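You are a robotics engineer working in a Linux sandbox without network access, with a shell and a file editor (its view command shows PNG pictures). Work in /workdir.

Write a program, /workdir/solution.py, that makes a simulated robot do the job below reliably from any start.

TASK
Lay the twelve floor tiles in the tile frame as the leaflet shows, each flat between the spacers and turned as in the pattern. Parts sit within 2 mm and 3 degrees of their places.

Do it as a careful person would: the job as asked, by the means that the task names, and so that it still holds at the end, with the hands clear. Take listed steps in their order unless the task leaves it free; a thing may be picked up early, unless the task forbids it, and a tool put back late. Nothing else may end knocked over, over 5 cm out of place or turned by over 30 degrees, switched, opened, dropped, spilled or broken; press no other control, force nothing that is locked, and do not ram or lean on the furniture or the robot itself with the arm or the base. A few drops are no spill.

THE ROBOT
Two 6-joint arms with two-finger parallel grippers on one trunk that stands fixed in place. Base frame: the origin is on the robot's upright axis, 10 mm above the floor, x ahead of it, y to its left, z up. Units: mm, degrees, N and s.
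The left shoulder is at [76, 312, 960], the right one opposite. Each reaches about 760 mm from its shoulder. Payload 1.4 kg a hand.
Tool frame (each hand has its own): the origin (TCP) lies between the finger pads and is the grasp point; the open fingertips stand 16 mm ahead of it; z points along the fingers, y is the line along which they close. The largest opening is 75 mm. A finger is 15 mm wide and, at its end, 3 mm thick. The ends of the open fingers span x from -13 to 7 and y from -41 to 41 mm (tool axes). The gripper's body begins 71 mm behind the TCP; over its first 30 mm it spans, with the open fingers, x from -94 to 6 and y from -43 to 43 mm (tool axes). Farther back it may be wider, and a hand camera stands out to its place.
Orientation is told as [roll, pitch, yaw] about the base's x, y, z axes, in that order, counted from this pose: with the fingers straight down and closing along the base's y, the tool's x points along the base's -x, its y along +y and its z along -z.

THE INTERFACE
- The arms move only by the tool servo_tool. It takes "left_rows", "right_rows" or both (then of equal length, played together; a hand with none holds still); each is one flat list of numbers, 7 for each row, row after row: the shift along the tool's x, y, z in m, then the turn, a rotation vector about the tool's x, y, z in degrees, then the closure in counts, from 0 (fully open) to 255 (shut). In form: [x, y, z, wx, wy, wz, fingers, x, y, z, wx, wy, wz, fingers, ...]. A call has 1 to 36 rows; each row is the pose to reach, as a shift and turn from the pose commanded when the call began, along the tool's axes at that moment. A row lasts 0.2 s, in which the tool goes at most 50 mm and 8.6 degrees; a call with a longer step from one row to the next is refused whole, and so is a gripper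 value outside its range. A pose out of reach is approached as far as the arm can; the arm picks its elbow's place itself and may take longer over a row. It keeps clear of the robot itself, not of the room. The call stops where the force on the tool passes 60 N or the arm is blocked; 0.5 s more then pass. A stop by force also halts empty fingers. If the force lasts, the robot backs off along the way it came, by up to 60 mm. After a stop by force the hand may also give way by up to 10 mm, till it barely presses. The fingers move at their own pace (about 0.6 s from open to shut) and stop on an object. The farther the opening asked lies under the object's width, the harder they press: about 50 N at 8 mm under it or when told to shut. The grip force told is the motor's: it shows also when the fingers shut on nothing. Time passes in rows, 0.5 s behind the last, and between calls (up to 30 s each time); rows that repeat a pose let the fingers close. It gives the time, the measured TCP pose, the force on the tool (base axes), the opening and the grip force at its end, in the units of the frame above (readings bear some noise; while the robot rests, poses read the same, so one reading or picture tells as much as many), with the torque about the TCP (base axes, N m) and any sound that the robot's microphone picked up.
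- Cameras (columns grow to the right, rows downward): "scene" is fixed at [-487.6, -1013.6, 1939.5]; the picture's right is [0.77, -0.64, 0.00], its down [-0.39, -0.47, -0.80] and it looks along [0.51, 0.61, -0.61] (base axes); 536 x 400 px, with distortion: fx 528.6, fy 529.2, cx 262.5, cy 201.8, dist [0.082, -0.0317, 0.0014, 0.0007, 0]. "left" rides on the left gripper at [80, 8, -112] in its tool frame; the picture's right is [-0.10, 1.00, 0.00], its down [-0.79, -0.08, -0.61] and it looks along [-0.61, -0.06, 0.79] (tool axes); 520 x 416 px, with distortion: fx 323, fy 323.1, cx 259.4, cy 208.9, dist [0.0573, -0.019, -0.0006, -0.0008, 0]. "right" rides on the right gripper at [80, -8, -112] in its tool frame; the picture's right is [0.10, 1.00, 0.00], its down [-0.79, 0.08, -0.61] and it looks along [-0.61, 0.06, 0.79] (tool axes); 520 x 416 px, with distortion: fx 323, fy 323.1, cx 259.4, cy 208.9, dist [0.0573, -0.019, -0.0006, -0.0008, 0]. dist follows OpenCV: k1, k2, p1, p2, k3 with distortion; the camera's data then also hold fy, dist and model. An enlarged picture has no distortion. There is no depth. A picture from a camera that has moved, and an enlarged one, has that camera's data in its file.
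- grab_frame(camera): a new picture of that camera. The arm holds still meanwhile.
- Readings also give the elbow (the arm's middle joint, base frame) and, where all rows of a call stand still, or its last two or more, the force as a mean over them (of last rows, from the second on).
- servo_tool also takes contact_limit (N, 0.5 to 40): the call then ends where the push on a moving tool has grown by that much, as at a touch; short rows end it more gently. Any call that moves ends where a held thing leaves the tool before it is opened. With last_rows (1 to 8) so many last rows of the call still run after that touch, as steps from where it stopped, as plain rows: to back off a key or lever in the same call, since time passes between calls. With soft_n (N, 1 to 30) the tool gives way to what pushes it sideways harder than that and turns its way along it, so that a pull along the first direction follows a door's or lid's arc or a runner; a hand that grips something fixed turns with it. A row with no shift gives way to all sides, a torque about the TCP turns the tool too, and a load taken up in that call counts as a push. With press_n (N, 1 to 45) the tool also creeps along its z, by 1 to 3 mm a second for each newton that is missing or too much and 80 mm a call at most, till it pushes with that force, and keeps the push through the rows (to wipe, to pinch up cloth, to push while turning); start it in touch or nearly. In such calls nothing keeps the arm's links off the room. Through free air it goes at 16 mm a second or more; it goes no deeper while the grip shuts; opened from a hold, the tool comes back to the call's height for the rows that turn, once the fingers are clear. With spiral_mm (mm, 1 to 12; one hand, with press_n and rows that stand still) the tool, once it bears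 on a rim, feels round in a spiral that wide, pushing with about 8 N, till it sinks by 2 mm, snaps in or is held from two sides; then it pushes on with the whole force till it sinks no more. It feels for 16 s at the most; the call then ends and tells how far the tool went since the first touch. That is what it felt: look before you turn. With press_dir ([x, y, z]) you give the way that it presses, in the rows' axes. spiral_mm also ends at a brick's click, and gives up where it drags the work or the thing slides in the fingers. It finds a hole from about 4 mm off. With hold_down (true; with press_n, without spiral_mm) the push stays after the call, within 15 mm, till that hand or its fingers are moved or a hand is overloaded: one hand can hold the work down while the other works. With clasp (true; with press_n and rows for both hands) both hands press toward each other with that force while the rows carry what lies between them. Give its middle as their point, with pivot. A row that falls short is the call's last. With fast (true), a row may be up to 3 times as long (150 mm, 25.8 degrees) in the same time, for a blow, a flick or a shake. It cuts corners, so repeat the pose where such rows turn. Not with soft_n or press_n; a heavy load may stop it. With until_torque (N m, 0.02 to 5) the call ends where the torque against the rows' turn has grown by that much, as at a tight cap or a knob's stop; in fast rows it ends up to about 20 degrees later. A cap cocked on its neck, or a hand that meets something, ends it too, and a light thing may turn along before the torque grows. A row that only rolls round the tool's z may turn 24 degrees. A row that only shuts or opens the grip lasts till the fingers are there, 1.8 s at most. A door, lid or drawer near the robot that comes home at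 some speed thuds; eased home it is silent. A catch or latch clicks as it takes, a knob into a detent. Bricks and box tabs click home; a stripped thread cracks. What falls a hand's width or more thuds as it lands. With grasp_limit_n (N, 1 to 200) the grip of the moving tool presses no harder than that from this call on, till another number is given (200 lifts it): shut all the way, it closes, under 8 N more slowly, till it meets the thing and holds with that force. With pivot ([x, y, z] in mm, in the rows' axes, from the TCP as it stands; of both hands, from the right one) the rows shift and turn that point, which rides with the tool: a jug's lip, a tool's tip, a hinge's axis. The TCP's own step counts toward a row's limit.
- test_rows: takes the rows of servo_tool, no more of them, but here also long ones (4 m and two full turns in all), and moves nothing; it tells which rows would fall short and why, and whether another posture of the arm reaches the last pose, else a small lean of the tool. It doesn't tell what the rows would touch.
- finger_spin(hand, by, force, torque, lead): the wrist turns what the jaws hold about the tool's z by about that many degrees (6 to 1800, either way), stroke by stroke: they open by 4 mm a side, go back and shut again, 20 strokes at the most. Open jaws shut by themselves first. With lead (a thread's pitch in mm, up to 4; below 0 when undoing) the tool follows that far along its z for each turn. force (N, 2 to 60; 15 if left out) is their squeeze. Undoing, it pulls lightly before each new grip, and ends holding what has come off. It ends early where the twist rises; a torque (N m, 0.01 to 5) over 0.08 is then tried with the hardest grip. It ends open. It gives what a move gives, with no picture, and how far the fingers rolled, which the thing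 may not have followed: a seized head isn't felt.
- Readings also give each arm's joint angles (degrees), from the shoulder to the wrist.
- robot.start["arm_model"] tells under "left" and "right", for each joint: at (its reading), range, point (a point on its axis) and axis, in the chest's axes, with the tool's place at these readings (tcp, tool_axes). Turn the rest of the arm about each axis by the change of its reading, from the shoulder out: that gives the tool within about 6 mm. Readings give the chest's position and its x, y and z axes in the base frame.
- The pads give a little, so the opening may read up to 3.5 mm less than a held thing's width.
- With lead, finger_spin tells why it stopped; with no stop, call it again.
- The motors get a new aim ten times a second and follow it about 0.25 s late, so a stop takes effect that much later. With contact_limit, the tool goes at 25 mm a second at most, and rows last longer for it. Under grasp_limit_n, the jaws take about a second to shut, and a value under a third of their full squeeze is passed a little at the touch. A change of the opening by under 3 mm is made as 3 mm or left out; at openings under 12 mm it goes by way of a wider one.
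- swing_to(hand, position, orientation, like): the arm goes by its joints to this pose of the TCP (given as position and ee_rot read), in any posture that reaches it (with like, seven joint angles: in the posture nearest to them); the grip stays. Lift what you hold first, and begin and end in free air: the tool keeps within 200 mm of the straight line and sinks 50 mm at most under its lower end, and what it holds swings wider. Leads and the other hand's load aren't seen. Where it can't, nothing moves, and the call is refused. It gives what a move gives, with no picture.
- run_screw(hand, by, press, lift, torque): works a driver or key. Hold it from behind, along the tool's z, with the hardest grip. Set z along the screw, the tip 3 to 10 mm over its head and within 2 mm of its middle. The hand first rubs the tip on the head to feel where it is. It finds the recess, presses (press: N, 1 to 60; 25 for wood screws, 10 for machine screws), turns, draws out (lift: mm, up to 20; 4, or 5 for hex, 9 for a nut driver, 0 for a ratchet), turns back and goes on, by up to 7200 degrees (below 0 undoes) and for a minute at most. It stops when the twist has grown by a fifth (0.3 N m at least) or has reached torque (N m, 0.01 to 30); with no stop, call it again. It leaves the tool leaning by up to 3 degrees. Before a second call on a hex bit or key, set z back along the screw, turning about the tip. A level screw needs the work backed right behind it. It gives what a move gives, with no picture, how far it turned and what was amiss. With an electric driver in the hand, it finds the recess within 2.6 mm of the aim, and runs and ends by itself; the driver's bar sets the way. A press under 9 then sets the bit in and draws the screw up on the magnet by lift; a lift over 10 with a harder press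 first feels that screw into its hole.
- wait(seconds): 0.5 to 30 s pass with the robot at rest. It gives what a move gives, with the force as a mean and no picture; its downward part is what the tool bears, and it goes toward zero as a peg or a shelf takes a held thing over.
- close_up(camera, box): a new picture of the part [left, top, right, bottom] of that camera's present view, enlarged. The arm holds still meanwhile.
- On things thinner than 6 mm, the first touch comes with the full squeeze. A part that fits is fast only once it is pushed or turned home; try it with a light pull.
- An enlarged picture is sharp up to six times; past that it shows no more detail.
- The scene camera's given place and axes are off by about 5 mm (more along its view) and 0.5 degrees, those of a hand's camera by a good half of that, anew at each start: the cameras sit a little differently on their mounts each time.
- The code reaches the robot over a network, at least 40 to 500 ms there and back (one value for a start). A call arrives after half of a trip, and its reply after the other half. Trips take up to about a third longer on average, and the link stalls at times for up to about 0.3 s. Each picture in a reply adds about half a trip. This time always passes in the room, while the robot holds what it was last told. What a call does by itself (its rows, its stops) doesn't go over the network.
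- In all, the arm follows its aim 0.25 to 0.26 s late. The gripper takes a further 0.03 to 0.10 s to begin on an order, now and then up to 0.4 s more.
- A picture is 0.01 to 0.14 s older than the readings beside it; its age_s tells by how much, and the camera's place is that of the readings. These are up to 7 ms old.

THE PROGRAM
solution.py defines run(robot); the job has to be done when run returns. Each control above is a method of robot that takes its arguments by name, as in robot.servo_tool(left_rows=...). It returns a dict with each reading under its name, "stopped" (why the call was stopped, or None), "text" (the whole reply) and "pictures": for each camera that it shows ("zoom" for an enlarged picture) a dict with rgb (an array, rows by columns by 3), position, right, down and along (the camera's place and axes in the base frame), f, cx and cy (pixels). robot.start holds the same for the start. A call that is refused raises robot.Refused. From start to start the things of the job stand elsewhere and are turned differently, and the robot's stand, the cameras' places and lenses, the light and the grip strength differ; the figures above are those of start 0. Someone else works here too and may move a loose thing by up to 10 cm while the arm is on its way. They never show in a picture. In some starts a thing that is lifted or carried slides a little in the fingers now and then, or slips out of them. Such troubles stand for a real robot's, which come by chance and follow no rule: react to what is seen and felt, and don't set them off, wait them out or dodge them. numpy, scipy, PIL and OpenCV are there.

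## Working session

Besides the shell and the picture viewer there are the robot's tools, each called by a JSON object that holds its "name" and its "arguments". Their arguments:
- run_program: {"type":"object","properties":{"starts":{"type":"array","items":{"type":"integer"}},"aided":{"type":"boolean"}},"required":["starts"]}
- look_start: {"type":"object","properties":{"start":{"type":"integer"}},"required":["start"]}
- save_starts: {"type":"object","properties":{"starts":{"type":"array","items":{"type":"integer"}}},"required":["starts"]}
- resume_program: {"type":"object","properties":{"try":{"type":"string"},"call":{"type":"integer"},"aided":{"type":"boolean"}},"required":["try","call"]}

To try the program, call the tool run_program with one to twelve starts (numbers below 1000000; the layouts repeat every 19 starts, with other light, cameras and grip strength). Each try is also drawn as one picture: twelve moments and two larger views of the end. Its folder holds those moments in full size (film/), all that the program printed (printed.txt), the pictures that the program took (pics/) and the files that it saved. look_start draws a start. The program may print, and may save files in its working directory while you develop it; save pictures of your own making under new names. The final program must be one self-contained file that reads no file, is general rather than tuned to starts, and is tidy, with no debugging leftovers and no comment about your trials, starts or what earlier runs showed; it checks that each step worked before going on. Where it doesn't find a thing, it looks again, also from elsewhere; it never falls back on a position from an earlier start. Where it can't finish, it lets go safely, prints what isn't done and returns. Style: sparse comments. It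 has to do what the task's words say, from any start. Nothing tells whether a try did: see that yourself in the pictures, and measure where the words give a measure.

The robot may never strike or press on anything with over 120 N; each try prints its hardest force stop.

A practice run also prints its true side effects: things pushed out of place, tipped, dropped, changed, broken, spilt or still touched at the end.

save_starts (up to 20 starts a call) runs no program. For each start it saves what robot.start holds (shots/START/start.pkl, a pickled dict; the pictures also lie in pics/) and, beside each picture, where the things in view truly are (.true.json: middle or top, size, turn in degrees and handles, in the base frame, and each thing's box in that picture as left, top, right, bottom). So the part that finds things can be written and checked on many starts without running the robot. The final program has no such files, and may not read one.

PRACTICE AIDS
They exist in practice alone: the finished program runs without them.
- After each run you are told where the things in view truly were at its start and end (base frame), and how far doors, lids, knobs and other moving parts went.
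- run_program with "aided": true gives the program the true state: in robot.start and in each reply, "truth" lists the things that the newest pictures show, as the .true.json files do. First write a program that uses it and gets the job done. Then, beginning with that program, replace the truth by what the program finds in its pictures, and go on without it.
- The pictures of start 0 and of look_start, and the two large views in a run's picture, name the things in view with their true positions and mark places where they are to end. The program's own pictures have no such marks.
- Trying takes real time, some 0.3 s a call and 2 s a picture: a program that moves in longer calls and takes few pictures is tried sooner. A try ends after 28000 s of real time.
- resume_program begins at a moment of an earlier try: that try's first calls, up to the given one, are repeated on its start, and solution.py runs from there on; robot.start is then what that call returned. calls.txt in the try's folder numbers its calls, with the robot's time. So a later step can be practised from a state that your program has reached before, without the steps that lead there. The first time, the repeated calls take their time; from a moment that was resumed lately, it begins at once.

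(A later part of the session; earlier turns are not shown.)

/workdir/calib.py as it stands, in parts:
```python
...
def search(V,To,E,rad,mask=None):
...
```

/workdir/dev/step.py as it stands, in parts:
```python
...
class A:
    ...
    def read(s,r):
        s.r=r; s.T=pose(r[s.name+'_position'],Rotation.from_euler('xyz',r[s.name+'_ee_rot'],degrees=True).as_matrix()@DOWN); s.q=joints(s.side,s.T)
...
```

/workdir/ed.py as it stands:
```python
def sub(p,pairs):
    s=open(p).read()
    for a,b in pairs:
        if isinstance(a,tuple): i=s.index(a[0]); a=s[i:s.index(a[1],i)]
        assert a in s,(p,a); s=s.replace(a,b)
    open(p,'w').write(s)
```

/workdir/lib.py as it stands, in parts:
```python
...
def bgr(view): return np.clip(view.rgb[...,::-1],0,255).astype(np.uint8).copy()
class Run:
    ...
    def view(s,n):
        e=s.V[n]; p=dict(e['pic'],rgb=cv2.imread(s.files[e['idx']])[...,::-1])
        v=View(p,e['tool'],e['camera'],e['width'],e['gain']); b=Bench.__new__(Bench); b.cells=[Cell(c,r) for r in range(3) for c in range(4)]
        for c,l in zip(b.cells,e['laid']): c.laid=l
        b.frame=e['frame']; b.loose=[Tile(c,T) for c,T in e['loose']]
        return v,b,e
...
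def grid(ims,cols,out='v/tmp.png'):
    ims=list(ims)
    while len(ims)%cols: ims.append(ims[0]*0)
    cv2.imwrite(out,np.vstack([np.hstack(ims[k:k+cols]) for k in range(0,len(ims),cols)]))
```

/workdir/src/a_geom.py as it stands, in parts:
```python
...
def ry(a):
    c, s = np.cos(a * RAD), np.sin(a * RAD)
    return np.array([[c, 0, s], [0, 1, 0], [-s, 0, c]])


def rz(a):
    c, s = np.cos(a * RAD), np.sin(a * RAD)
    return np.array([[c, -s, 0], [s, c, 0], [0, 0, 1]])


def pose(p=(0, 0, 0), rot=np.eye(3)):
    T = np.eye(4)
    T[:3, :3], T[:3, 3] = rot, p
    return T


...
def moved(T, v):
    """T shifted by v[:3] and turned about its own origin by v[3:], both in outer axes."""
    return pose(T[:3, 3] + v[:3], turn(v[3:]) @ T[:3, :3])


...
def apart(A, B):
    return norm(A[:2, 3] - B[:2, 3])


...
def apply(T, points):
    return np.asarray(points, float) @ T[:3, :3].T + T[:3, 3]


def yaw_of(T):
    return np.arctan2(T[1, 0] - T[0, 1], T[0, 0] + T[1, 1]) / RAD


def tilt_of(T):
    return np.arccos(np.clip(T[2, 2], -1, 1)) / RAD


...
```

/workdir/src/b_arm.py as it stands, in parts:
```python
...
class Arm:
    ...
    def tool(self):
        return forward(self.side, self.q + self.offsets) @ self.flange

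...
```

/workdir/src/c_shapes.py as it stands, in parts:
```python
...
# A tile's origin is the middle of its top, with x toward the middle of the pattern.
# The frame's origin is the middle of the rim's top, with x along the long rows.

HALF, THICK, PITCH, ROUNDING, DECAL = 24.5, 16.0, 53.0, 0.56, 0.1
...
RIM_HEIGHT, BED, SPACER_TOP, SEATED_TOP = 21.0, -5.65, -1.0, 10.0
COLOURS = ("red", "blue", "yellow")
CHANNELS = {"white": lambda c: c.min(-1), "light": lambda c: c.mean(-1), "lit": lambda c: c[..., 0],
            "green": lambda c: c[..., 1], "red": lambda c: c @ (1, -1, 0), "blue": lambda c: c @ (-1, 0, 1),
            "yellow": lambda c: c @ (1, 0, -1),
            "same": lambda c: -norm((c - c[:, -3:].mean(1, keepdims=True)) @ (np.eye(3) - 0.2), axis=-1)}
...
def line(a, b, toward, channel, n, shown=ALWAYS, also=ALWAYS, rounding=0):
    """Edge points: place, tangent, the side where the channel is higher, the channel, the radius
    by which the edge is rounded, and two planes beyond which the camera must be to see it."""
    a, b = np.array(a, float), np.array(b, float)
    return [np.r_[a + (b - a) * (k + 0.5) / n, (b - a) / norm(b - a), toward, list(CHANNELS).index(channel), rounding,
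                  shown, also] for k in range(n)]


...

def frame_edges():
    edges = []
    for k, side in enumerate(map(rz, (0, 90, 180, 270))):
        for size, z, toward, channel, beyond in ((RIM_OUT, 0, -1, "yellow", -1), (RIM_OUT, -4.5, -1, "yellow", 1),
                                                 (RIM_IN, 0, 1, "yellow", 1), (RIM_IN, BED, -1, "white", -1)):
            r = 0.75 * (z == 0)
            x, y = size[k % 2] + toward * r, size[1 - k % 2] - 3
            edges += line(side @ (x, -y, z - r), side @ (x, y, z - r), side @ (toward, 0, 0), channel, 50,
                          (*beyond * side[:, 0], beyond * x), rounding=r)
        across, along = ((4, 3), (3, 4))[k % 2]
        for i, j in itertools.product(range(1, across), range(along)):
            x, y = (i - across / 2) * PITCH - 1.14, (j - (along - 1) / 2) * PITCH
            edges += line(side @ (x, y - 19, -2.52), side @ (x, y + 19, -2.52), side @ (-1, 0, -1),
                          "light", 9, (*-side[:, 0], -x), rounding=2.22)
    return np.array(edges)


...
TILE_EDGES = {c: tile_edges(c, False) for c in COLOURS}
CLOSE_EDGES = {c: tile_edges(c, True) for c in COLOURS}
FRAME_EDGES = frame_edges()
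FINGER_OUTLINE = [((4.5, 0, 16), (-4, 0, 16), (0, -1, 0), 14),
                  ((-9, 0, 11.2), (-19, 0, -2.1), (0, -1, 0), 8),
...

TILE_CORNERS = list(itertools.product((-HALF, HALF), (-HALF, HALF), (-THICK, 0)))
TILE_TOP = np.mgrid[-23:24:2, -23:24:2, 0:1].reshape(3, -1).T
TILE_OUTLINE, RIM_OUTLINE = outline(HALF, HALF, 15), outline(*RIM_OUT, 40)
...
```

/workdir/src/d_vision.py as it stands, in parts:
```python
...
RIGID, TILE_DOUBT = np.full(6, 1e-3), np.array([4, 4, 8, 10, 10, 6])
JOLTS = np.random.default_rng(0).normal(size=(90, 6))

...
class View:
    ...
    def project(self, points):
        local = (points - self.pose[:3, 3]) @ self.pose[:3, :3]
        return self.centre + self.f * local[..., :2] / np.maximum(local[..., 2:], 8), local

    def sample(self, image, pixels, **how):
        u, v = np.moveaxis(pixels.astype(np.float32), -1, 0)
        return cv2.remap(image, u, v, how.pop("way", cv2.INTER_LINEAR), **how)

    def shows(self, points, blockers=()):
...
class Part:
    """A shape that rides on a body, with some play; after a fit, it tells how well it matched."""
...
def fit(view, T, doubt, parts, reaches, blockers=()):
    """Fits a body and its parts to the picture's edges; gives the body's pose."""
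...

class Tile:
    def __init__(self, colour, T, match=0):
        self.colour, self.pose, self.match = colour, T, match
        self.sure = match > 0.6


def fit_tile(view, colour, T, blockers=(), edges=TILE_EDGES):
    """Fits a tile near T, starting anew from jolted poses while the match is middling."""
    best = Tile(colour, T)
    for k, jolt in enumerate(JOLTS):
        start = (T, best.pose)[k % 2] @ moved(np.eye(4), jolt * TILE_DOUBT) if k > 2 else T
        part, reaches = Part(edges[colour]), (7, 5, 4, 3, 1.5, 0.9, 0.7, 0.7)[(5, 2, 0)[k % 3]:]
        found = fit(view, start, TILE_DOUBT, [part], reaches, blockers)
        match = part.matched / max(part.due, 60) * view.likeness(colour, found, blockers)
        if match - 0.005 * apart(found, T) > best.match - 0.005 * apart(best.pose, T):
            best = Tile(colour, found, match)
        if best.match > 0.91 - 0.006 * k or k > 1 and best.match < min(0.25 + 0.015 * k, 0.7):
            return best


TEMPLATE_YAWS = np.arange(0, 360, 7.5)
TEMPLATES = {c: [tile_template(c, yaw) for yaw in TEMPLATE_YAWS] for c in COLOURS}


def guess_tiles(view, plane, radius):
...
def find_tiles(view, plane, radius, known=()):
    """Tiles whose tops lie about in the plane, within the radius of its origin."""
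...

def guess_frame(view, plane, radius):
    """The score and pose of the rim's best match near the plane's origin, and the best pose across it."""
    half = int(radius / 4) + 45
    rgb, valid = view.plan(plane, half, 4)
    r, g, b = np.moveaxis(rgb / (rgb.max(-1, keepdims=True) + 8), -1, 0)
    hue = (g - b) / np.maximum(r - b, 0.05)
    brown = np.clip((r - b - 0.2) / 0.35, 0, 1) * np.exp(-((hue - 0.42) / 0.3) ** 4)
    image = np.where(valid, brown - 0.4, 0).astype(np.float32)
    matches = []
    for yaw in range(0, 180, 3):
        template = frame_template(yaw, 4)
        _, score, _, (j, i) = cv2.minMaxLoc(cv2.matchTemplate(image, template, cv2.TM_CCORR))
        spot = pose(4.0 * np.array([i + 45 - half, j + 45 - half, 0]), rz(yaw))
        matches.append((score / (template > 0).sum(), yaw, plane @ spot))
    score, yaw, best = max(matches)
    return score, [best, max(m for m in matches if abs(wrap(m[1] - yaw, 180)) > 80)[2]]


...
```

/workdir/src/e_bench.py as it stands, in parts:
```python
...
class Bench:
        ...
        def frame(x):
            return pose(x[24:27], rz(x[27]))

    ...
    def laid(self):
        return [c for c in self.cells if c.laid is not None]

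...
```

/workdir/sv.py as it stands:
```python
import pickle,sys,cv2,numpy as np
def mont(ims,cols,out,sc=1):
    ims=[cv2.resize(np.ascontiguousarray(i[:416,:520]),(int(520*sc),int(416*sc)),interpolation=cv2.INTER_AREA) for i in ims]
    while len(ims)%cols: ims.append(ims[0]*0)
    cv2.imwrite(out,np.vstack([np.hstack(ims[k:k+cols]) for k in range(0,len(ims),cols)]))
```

```bash
cd /workdir && python3 - <<'E'
from ed import sub
sub('src/c_shapes.py',[
('''# The frame's origin is''','''# An upset tile's origin is the middle of its uppermost side; on edge, its face looks along x.
# The frame's origin is'''),
('''COLOURS = ("red", "blue", "yellow")
''','''COLOURS = ("red", "blue", "yellow")
FACE_UP, FACE_DOWN, ON_EDGE = range(3)
HALF_SIZES = np.array([(HALF, HALF, THICK / 2), (HALF, HALF, THICK / 2), (THICK / 2, HALF, HALF)])
'''),
('''def frame_edges():''','''def block_edges(colour, lie):
    """The outline and the inner edges of a tile, whatever its pattern."""
    edges, size = [], HALF_SIZES[lie]
    middle = np.array([0, 0, -size[2]])
    for a, b in itertools.permutations(np.r_[np.eye(3), -np.eye(3)], 2):
        if a @ b == 0:
            at, along = middle + (a + b) * (size - ROUNDING), np.cross(a, b) * (size - 1)
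            front, side = (np.r_[n, n @ (middle + n * size)] for n in (a, b))
            ends, n = (at - along, at + along), round(norm(along) / 2.5)
            for channel in (colour, "same"):
                edges += line(*ends, -a - b, channel, n, front, -side, ROUNDING)
            edges += line(*ends, a - b, "same", n // 2, front + (0, 0, 0, 30), side + (0, 0, 0, 30))
    return np.array(edges)


def frame_edges():'''),
('''FRAME_EDGES = frame_edges()
''','''BLOCK_EDGES = {(c, lie): block_edges(c, lie) for c in COLOURS for lie in (FACE_DOWN, ON_EDGE)}
FRAME_EDGES = frame_edges()
'''),
('''TILE_CORNERS = list(itertools.product((-HALF, HALF), (-HALF, HALF), (-THICK, 0)))
''','''TILE_CORNERS = HALF_SIZES[:, None] * list(itertools.product((-1, 1), (-1, 1), (-2, 0)))
''')])
sub('src/d_vision.py',[
(('class Tile:','TEMPLATE_YAWS ='),'''class Tile:
    def __init__(self, colour, T, match=0, lie=FACE_UP):
        self.colour, self.pose, self.match, self.lie = colour, T, match, lie
        self.sure = match > 0.6

    def corners(self):
        return apply(self.pose, TILE_CORNERS[self.lie])


def fit_tile(view, colour, T, blockers=(), edges=TILE_EDGES, lie=FACE_UP):
    """Fits a tile near T, starting anew from jolted poses while the match is middling."""
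    best = Tile(colour, T, 0, lie)
    for k, jolt in enumerate(JOLTS):
        start = (T, best.pose)[k % 2] @ moved(np.eye(4), jolt * TILE_DOUBT) if k > 2 else T
        part = Part(BLOCK_EDGES.get((colour, lie), edges[colour]))
        found = fit(view, start, TILE_DOUBT, [part], (7, 5, 4, 3, 1.5, 0.9, 0.7, 0.7)[(5, 2, 0)[k % 3]:], blockers)
        match = part.matched / max(part.due, 60) * (view.likeness(colour, found, blockers) if lie == FACE_UP else 1)
        if match - 0.005 * apart(found, T) > best.match - 0.005 * apart(best.pose, T):
            best = Tile(colour, found, match, lie)
        if best.match > 0.91 - 0.006 * k or k > 1 and best.match < min(0.25 + 0.015 * k, 0.7):
            return best


'''),
('''def guess_frame(''','''def silhouette(view, tile):
    hull = cv2.convexHull(np.round(view.project(tile.corners())[0]).astype(np.int32))
    return cv2.fillConvexPoly(np.zeros_like(view.free), hull, 1)


def colour_patches(view, colour, level, hidden):
    """Patches of a tile's colour and about its size, as their filled outline and their place."""
    rgb = cv2.GaussianBlur(view.rgb, (0, 0), 1)
    tint, grain = rgb @ TINTS[colour] / (rgb.max(-1) + 4), np.ones((5, 5))
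    for least in (1, 1.25, 0.8):
        mask = cv2.morphologyEx(np.uint8((tint > least) & ~hidden), cv2.MORPH_OPEN, grain[:3, :3])
        count, labels = cv2.connectedComponents(cv2.dilate(mask, grain))
        for label in range(1, count):
            hull = cv2.convexHull(cv2.findNonZero(mask & (labels == label)))
            ray = view.pose[:3, :3] @ np.r_[((hull.min(0) + hull.max(0))[0] / 2 - view.centre) / view.f, 1]
            depth = (level - view.pose[2, 3]) / min(ray[2], -0.01)
            if depth < 520 and 450 < cv2.contourArea(hull) * (depth / view.f) ** 2 / norm(ray) < 5500:
                yield cv2.fillConvexPoly(np.zeros_like(mask), hull, 1), view.pose[:3, 3] + depth * ray


def guess_block(view, worth, place, lie):
    """The pose near the place in which a tile's silhouette gathers the most worth, by random search."""
    rng, corners = np.random.default_rng(0), TILE_CORNERS[lie]
    middle = corners.mean(0)
    sums = np.cumsum(worth, axis=1, dtype=np.float32)
    trials = np.r_[place, 0, 0, 0] + rng.normal(size=(900, 6)) * (10, 10, 10, 10, 10, 90)
    for spread in (6, 5, 4, 3, 2, 1.5, 1, 0):
        rots = Rotation.from_euler("xyz", trials[:, 3:], degrees=True).as_matrix()
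        a = view.project((corners - middle) @ rots.transpose(0, 2, 1) + trials[:, None, :3])[0][:, BLOCK_SIDES]
        step = np.roll(a, -1, axis=2) - a
        border = a[..., None, :] + step[..., None, :] * np.c_[np.arange(0.5, 6) / 6]
        along = view.sample(sums, border.reshape(len(a), -1, 2), borderMode=cv2.BORDER_REPLICATE)
        inside = (along.reshape(border.shape[:-1]).mean(3) * step[..., 1]).sum(2)
        area = ((a + step / 2)[..., 0] * step[..., 1]).sum(2)
        score = (inside * (area > 0)).sum(1) / (worth > 0).sum()
        score -= 0.002 * norm(trials[:, 3:5], axis=1) + 0.001 * abs(trials[:, 2] - place[2])
        best = np.argsort(-score)[:45]
        T = pose(trials[best[0], :3], rots[best[0]]) @ pose(-middle)
        trials = trials[best].repeat(10, axis=0) + rng.normal(size=(450, 6)) * spread * np.repeat([0.6, 1.2], 3)
    return T, score.max()


def read_face(view, block, blockers):
    """Tells by the broad side in view which way a tile's face looks; None where that is not plain."""
    side = block.pose
    if block.lie == ON_EDGE:
        if apply(inv(side), view.pose[:3, 3])[0] < 0:
            block.pose = block.pose @ pose(rot=rz(180))
        side = block.pose @ pose((THICK / 2, 0, -HALF), ry(90))
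    eye = apply(inv(side), view.pose[:3, 3])
    if eye[2] < 0.2 * norm(eye) or view.shows(apply(side, TILE_TOP), blockers).mean() < 0.7:
        return None
    face = max((side @ pose(rot=rz(90 * k)) for k in range(4)), key=lambda T: view.likeness(block.colour, T, blockers))
    likeness = view.likeness(block.colour, face, blockers)
    if likeness > 0.6:
        return block if tilt_of(face) > 50 else fit_tile(view, block.colour, face, blockers)
    if likeness < 0.45:
        return Tile(block.colour, block.pose @ pose(rot=rz(180)), block.match, block.lie)


def find_upset_tiles(view, colour, level, known):
    """Tiles near the level, however they lie, that are none of the known ones."""
    tiles, tried, blockers = [], [], [t.pose for t in known if t.lie != ON_EDGE]
    hidden = sum((silhouette(view, t) for t in known if t.colour == colour), np.zeros_like(view.free))
    hidden = (cv2.dilate(hidden, np.ones((9, 9))) > 0) | (view.free == 0)
    for patch, place in colour_patches(view, colour, level, hidden):
        if any(apart(t.pose, pose(place)) < 45 for t in tiles) or any((p ^ patch).sum() < patch.sum() / 10 for p in tried):
            continue
        tried.append(patch)
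        worth = np.select([hidden, patch > 0], [0, 1], -1)
        guesses = {lie: guess_block(view, worth, place, lie) for lie in (FACE_DOWN, ON_EDGE)}
        blocks = [fit_tile(view, colour, T, blockers, lie=lie) for lie, (T, score) in guesses.items() if score > 0.7]
        blocks = [b for b in blocks if b.sure and tilt_of(b.pose) < 50
                  and (worth * silhouette(view, b)).sum() > 0.7 * (worth > 0).sum()]
        tile = blocks and read_face(view, max(blocks, key=lambda b: b.match - tilt_of(b.pose) / 500), blockers)
        if tile and tile.match > 0.73:
            tiles.append(tile)
    return tiles


def guess_frame('''),
('''JOLTS = np''','''TINTS = {"red": (2.3, -2.3, 0), "blue": (-2.4, 0, 2.4), "yellow": (-1.7, 5, -3.3)}
BLOCK_SIDES = [(0, 1, 3, 2), (4, 6, 7, 5), (0, 4, 5, 1), (2, 3, 7, 6), (0, 2, 6, 4), (1, 5, 7, 3)]
JOLTS = np''')])
E
cat > u1.py <<'E'
from lib import *
TR={40:[('red',553,-51,767,2),('blue',503,231,788,2),('yellow',443,59,772,0)],43:[('blue',472,255,740,9),('blue',374,266,740,1),('blue',521,23,775,0)],45:[('yellow',571,51,796,9),('blue',440,-128,765,2),('blue',417,70,786,2)],
48:[('red',446,281,771,2),('blue',534,156,779,0)],53:[('red',533,156,780,1),('blue',396,231,786,2)],55:[('yellow',611,-48,750,1),('blue',470,91,786,2)]}
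ims=[]
for s in map(int,sys.argv[1:]):
    R=Run(f'027_start{s}'); res={t:[] for t in TR[s]}; t0=time.time()
    for n in sorted(n for n,v in R.V.items() if v['tag']=='mess'):
        v,b,e=R.view(n); level=b.frame[2,3]+7; d=v.tool[:3,:3]@ry(-24)[:,2]; p=v.pose[:3,3]+d*(level-v.pose[2,3])/d[2]
        up=find_tiles(v,pose(p),230,b.loose); known=up+b.loose+[Tile(c.colour,b.frame@c.laid) for c in b.laid()]
        new=[t for c in COLOURS for t in find_upset_tiles(v,c,level,known)]
        for tr in res:
            m=[(t,k) for k,ts in (('u',up),('',new)) for t in ts if t.colour==tr[0] and norm(t.corners().mean(0)-tr[1:4])<17]
            if m: res[tr].append(f"{n}:{m[0][1]}{m[0][0].lie}/{m[0][0].match:.2f}/y{yaw_of(m[0][0].pose):.0f}t{tilt_of(m[0][0].pose):.0f}" if not m[0][1] else 'u'); new=[t for t in new if t is not m[0][0]]
            elif v.shows(np.array(tr[1:4])+TILE_OUTLINE).all(): res[tr].append(f'{n}:MISS')
        for t in new: print('  extra',s,n,t.colour,t.lie,t.corners().mean(0).round(),round(t.match,2),round(tilt_of(t.pose)))
    for tr in res: print(s,tr[0],tr[4],*res[tr])
    print(round(time.time()-t0),'s')
E
(python3 u1.py 40 43 45 > v/a.txt 2>&1 & python3 u1.py 48 53 55 > v/b.txt 2>&1; wait); cat v/a.txt v/b.txt
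```

```text
  extra 40 428 yellow 2 [ 723.00 -136.00  768.00] 0.75 35
40 red 2 425:2/0.86/y-92t1 428:2/0.88/y-92t1 432:MISS 439:2/0.99/y-91t0 442:2/0.94/y-91t0 445:MISS 452:2/0.96/y-91t0 455:2/0.96/y-92t0 458:2/0.97/y-91t0 468:2/0.95/y-91t1
40 blue 2 425:2/0.91/y103t3 445:2/0.95/y104t1 462:MISS 468:MISS 471:MISS 475:2/0.85/y105t1
40 yellow 0 u u u u u u u u u u
55 s
  extra 43 379 blue 1 [370.00 237.00 760.00] 0.76 10
43 blue 9 382:MISS u u u u u u u u
43 blue 1 396:MISS 399:1/0.91/y-46t2 412:1/0.78/y-139t14 422:1/0.84/y138t22 425:1/0.92/y44t1 429:1/0.91/y44t1 432:MISS
43 blue 0 379:MISS 382:MISS 386:2/0.81/y-176t11 389:MISS 396:2/0.75/y179t8 412:2/0.76/y-179t9 416:MISS
56 s
  extra 45 480 yellow 2 [597.00  54.00 782.00] 0.8 5
45 yellow 9 467:2/0.90/y86t1 477:2/0.75/y87t0 480:MISS 484:2/0.80/y87t0 490:MISS 494:2/0.81/y87t1
45 blue 2 460:MISS 463:MISS 467:MISS 470:MISS 477:MISS 490:2/0.76/y-76t1 494:MISS
45 blue 2 460:2/0.96/y79t2 484:MISS 487:MISS 490:MISS 494:MISS 497:MISS 503:MISS 507:2/0.74/y79t1
57 s
  extra 48 349 red 2 [427.00 -11.00 769.00] 0.91 1
  extra 48 356 red 2 [425.00 -12.00 769.00] 0.95 0
  extra 48 359 red 2 [425.00 -10.00 772.00] 0.97 1
  extra 48 365 red 2 [427.00  -9.00 768.00] 0.93 1
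  extra 48 369 red 2 [426.00 -11.00 768.00] 0.87 1
  extra 48 375 red 2 [427.00  -8.00 770.00] 0.96 0
  extra 48 382 red 2 [425.00 -11.00 769.00] 0.83 1
48 red 2 362:MISS 378:2/0.92/y108t0 388:MISS 391:MISS 395:MISS 398:MISS
48 blue 0 u u u u u u u u u u
59 s
53 red 1 400:1/0.81/y45t1 413:1/0.80/y-45t2 416:1/0.84/y134t4 420:1/0.89/y-44t4 423:1/0.89/y45t1 426:1/0.80/y45t2 439:1/0.88/y-135t19 442:1/0.94/y135t1 449:1/0.96/y135t1
53 blue 2 426:MISS 429:MISS 433:MISS 436:MISS 446:MISS
59 s
55 yellow 1 354:1/0.93/y-174t1 357:1/0.89/y-84t1 361:1/0.74/y-174t1 364:1/0.91/y96t0 371:1/0.94/y-173t0
55 blue 2 341:MISS 354:2/0.83/y26t13 361:MISS 364:2/0.88/y26t14 371:MISS 374:2/0.88/y25t13 378:MISS
44 s
```

```bash
cd /workdir && cat > u2.py <<'E'
from lib import *
import lib
ims=[]
for a in sys.argv[1:]:
    s,n,c=a.split(':'); R=Run(s if '_' in s else f'027_start{s}'); v,b,e=R.view(int(n)); c=[k for k in COLOURS if k[0]==c][0]
    level=b.frame[2,3]+7; d=v.tool[:3,:3]@ry(-24)[:,2]; p=v.pose[:3,3]+d*(level-v.pose[2,3])/d[2]
    b.loose=[t for t in b.loose if t.lie==0]
    known=find_tiles(v,pose(p),230,b.loose)+b.loose+[Tile(k.colour,b.frame@k.laid) for k in b.laid()]
    im=cv2.resize(bgr(v),None,fx=2,fy=2); log=[]; at=[]
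    g,f,r,cp=lib.guess_block,lib.fit_tile,lib.read_face,lib.colour_patches
    def draw(t,col):
        px=(v.project(t.corners())[0]*2+.5).round().astype(np.int32)
        for q in BLOCK_SIDES: cv2.polylines(im,[px[list(q)]],True,col,1)
    def G(view,worth,place,lie):
        T,sc=g(view,worth,place,lie); log.append(f'g{lie}:{sc:.2f}'); at.append(v.project(place[None])[0][0]*2)
        cv2.drawContours(im,[k*2 for k in cv2.findContours(np.uint8(worth>0),0,1)[0]],-1,(255,0,255),1); return T,sc
    def F(*a,**k):
        t=f(*a,**k); log.append(f'f{t.lie}:{t.match:.2f}t{tilt_of(t.pose):.0f}'); t.sure and draw(t,(0,255,0)); return t
    def Rd(view,bl,*a):
        eye=apply(inv(bl.pose),view.pose[:3,3]); t=r(view,bl,*a); log.append(f'read({abs(eye[0])/norm(eye):.2f}):{t is not None}'); return t
    lib.guess_block,lib.fit_tile,lib.read_face=G,F,Rd
    lib.find_upset_tiles(v,c,level,known); lib.guess_block,lib.fit_tile,lib.read_face=g,f,r
    print(a,*log); x,y=np.clip(at[0] if at else (520,240),150,(890,680)).astype(int); im=im[y-150:y+150,x-150:x+150].copy(); cv2.putText(im,a,(3,293),0,.5,(0,255,0),1); ims.append(im)
grid(ims,4)
E
python3 u2.py 40:432:r 40:468:b 40:428:y 43:432:b 43:422:b 43:389:b 45:463:b 45:484:b 48:395:r 53:429:b 55:378:b 55:371:b
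```

```text
40:432:r g1:0.26 g2:0.97 f2:0.95t1 read(0.12):False g1:0.57 g2:0.96 f2:0.77t1 read(0.11):False g1:0.27 g2:0.45 g1:0.22 g2:0.26
40:468:b g1:0.55 g2:0.95 f2:0.86t19 read(0.03):False g1:0.71 g2:0.95 f1:0.80t82 f2:0.83t16 read(0.04):False
40:428:y g1:0.88 g2:0.90 f1:0.56t18 f2:0.75t35 read(0.24):True g1:0.90 g2:0.88 f1:0.61t8 f2:0.57t25 read(0.62):False
43:432:b g1:0.95 g2:0.84 f1:0.72t2 f2:0.54t37 read(0.26):True
43:422:b g1:0.93 g2:0.86 f1:0.84t22 f2:0.67t31 read(0.63):True
43:389:b g1:0.58 g2:0.74 f2:0.53t48 g1:0.68 g2:0.72 f2:0.57t45 g1:0.46 g2:0.55 g1:0.77 g2:0.78 f1:0.61t46 f2:0.53t45 read(0.96):False
45:463:b g1:0.80 g2:0.95 f1:0.89t64 f2:0.83t19 g1:1.13 g2:1.11 f1:0.57t20 f2:0.53t8 g1:0.63 g2:0.85 f2:0.89t28 g1:1.14 g2:1.14 f1:0.66t28 f2:0.47t39 read(0.39):False
45:484:b g1:0.84 g2:0.86 f1:0.75t41 f2:0.69t38 read(0.99):False g1:0.69 g2:0.81 f2:0.26t3 g1:0.83 g2:0.81 f1:0.57t46 f2:0.80t47 g1:0.79 g2:0.85 f1:0.56t49 f2:0.77t41 read(0.03):False g1:0.85 g2:0.84 f1:0.70t41 f2:0.69t44 read(0.08):False g1:0.74 g2:0.72 f1:0.55t19 f2:0.65t53 g1:0.86 g2:0.95 f1:0.52t41 f2:0.47t8
48:395:r g1:0.86 g2:0.87 f1:0.38t13 f2:0.43t20 g1:0.71 g2:0.72 f1:0.31t28 f2:0.35t16
53:429:b g1:0.57 g2:1.03 f2:0.89t0 read(0.19):False g1:0.25 g2:0.94 f2:0.88t1
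55:378:b g1:0.30 g2:1.03 f2:0.54t7 g1:0.09 g2:0.93 f2:0.77t13 g1:0.77 g2:0.64 f1:0.51t32
55:371:b g1:0.70 g2:0.86 f2:0.89t13 g1:0.43 g2:0.74 f2:0.43t19
```

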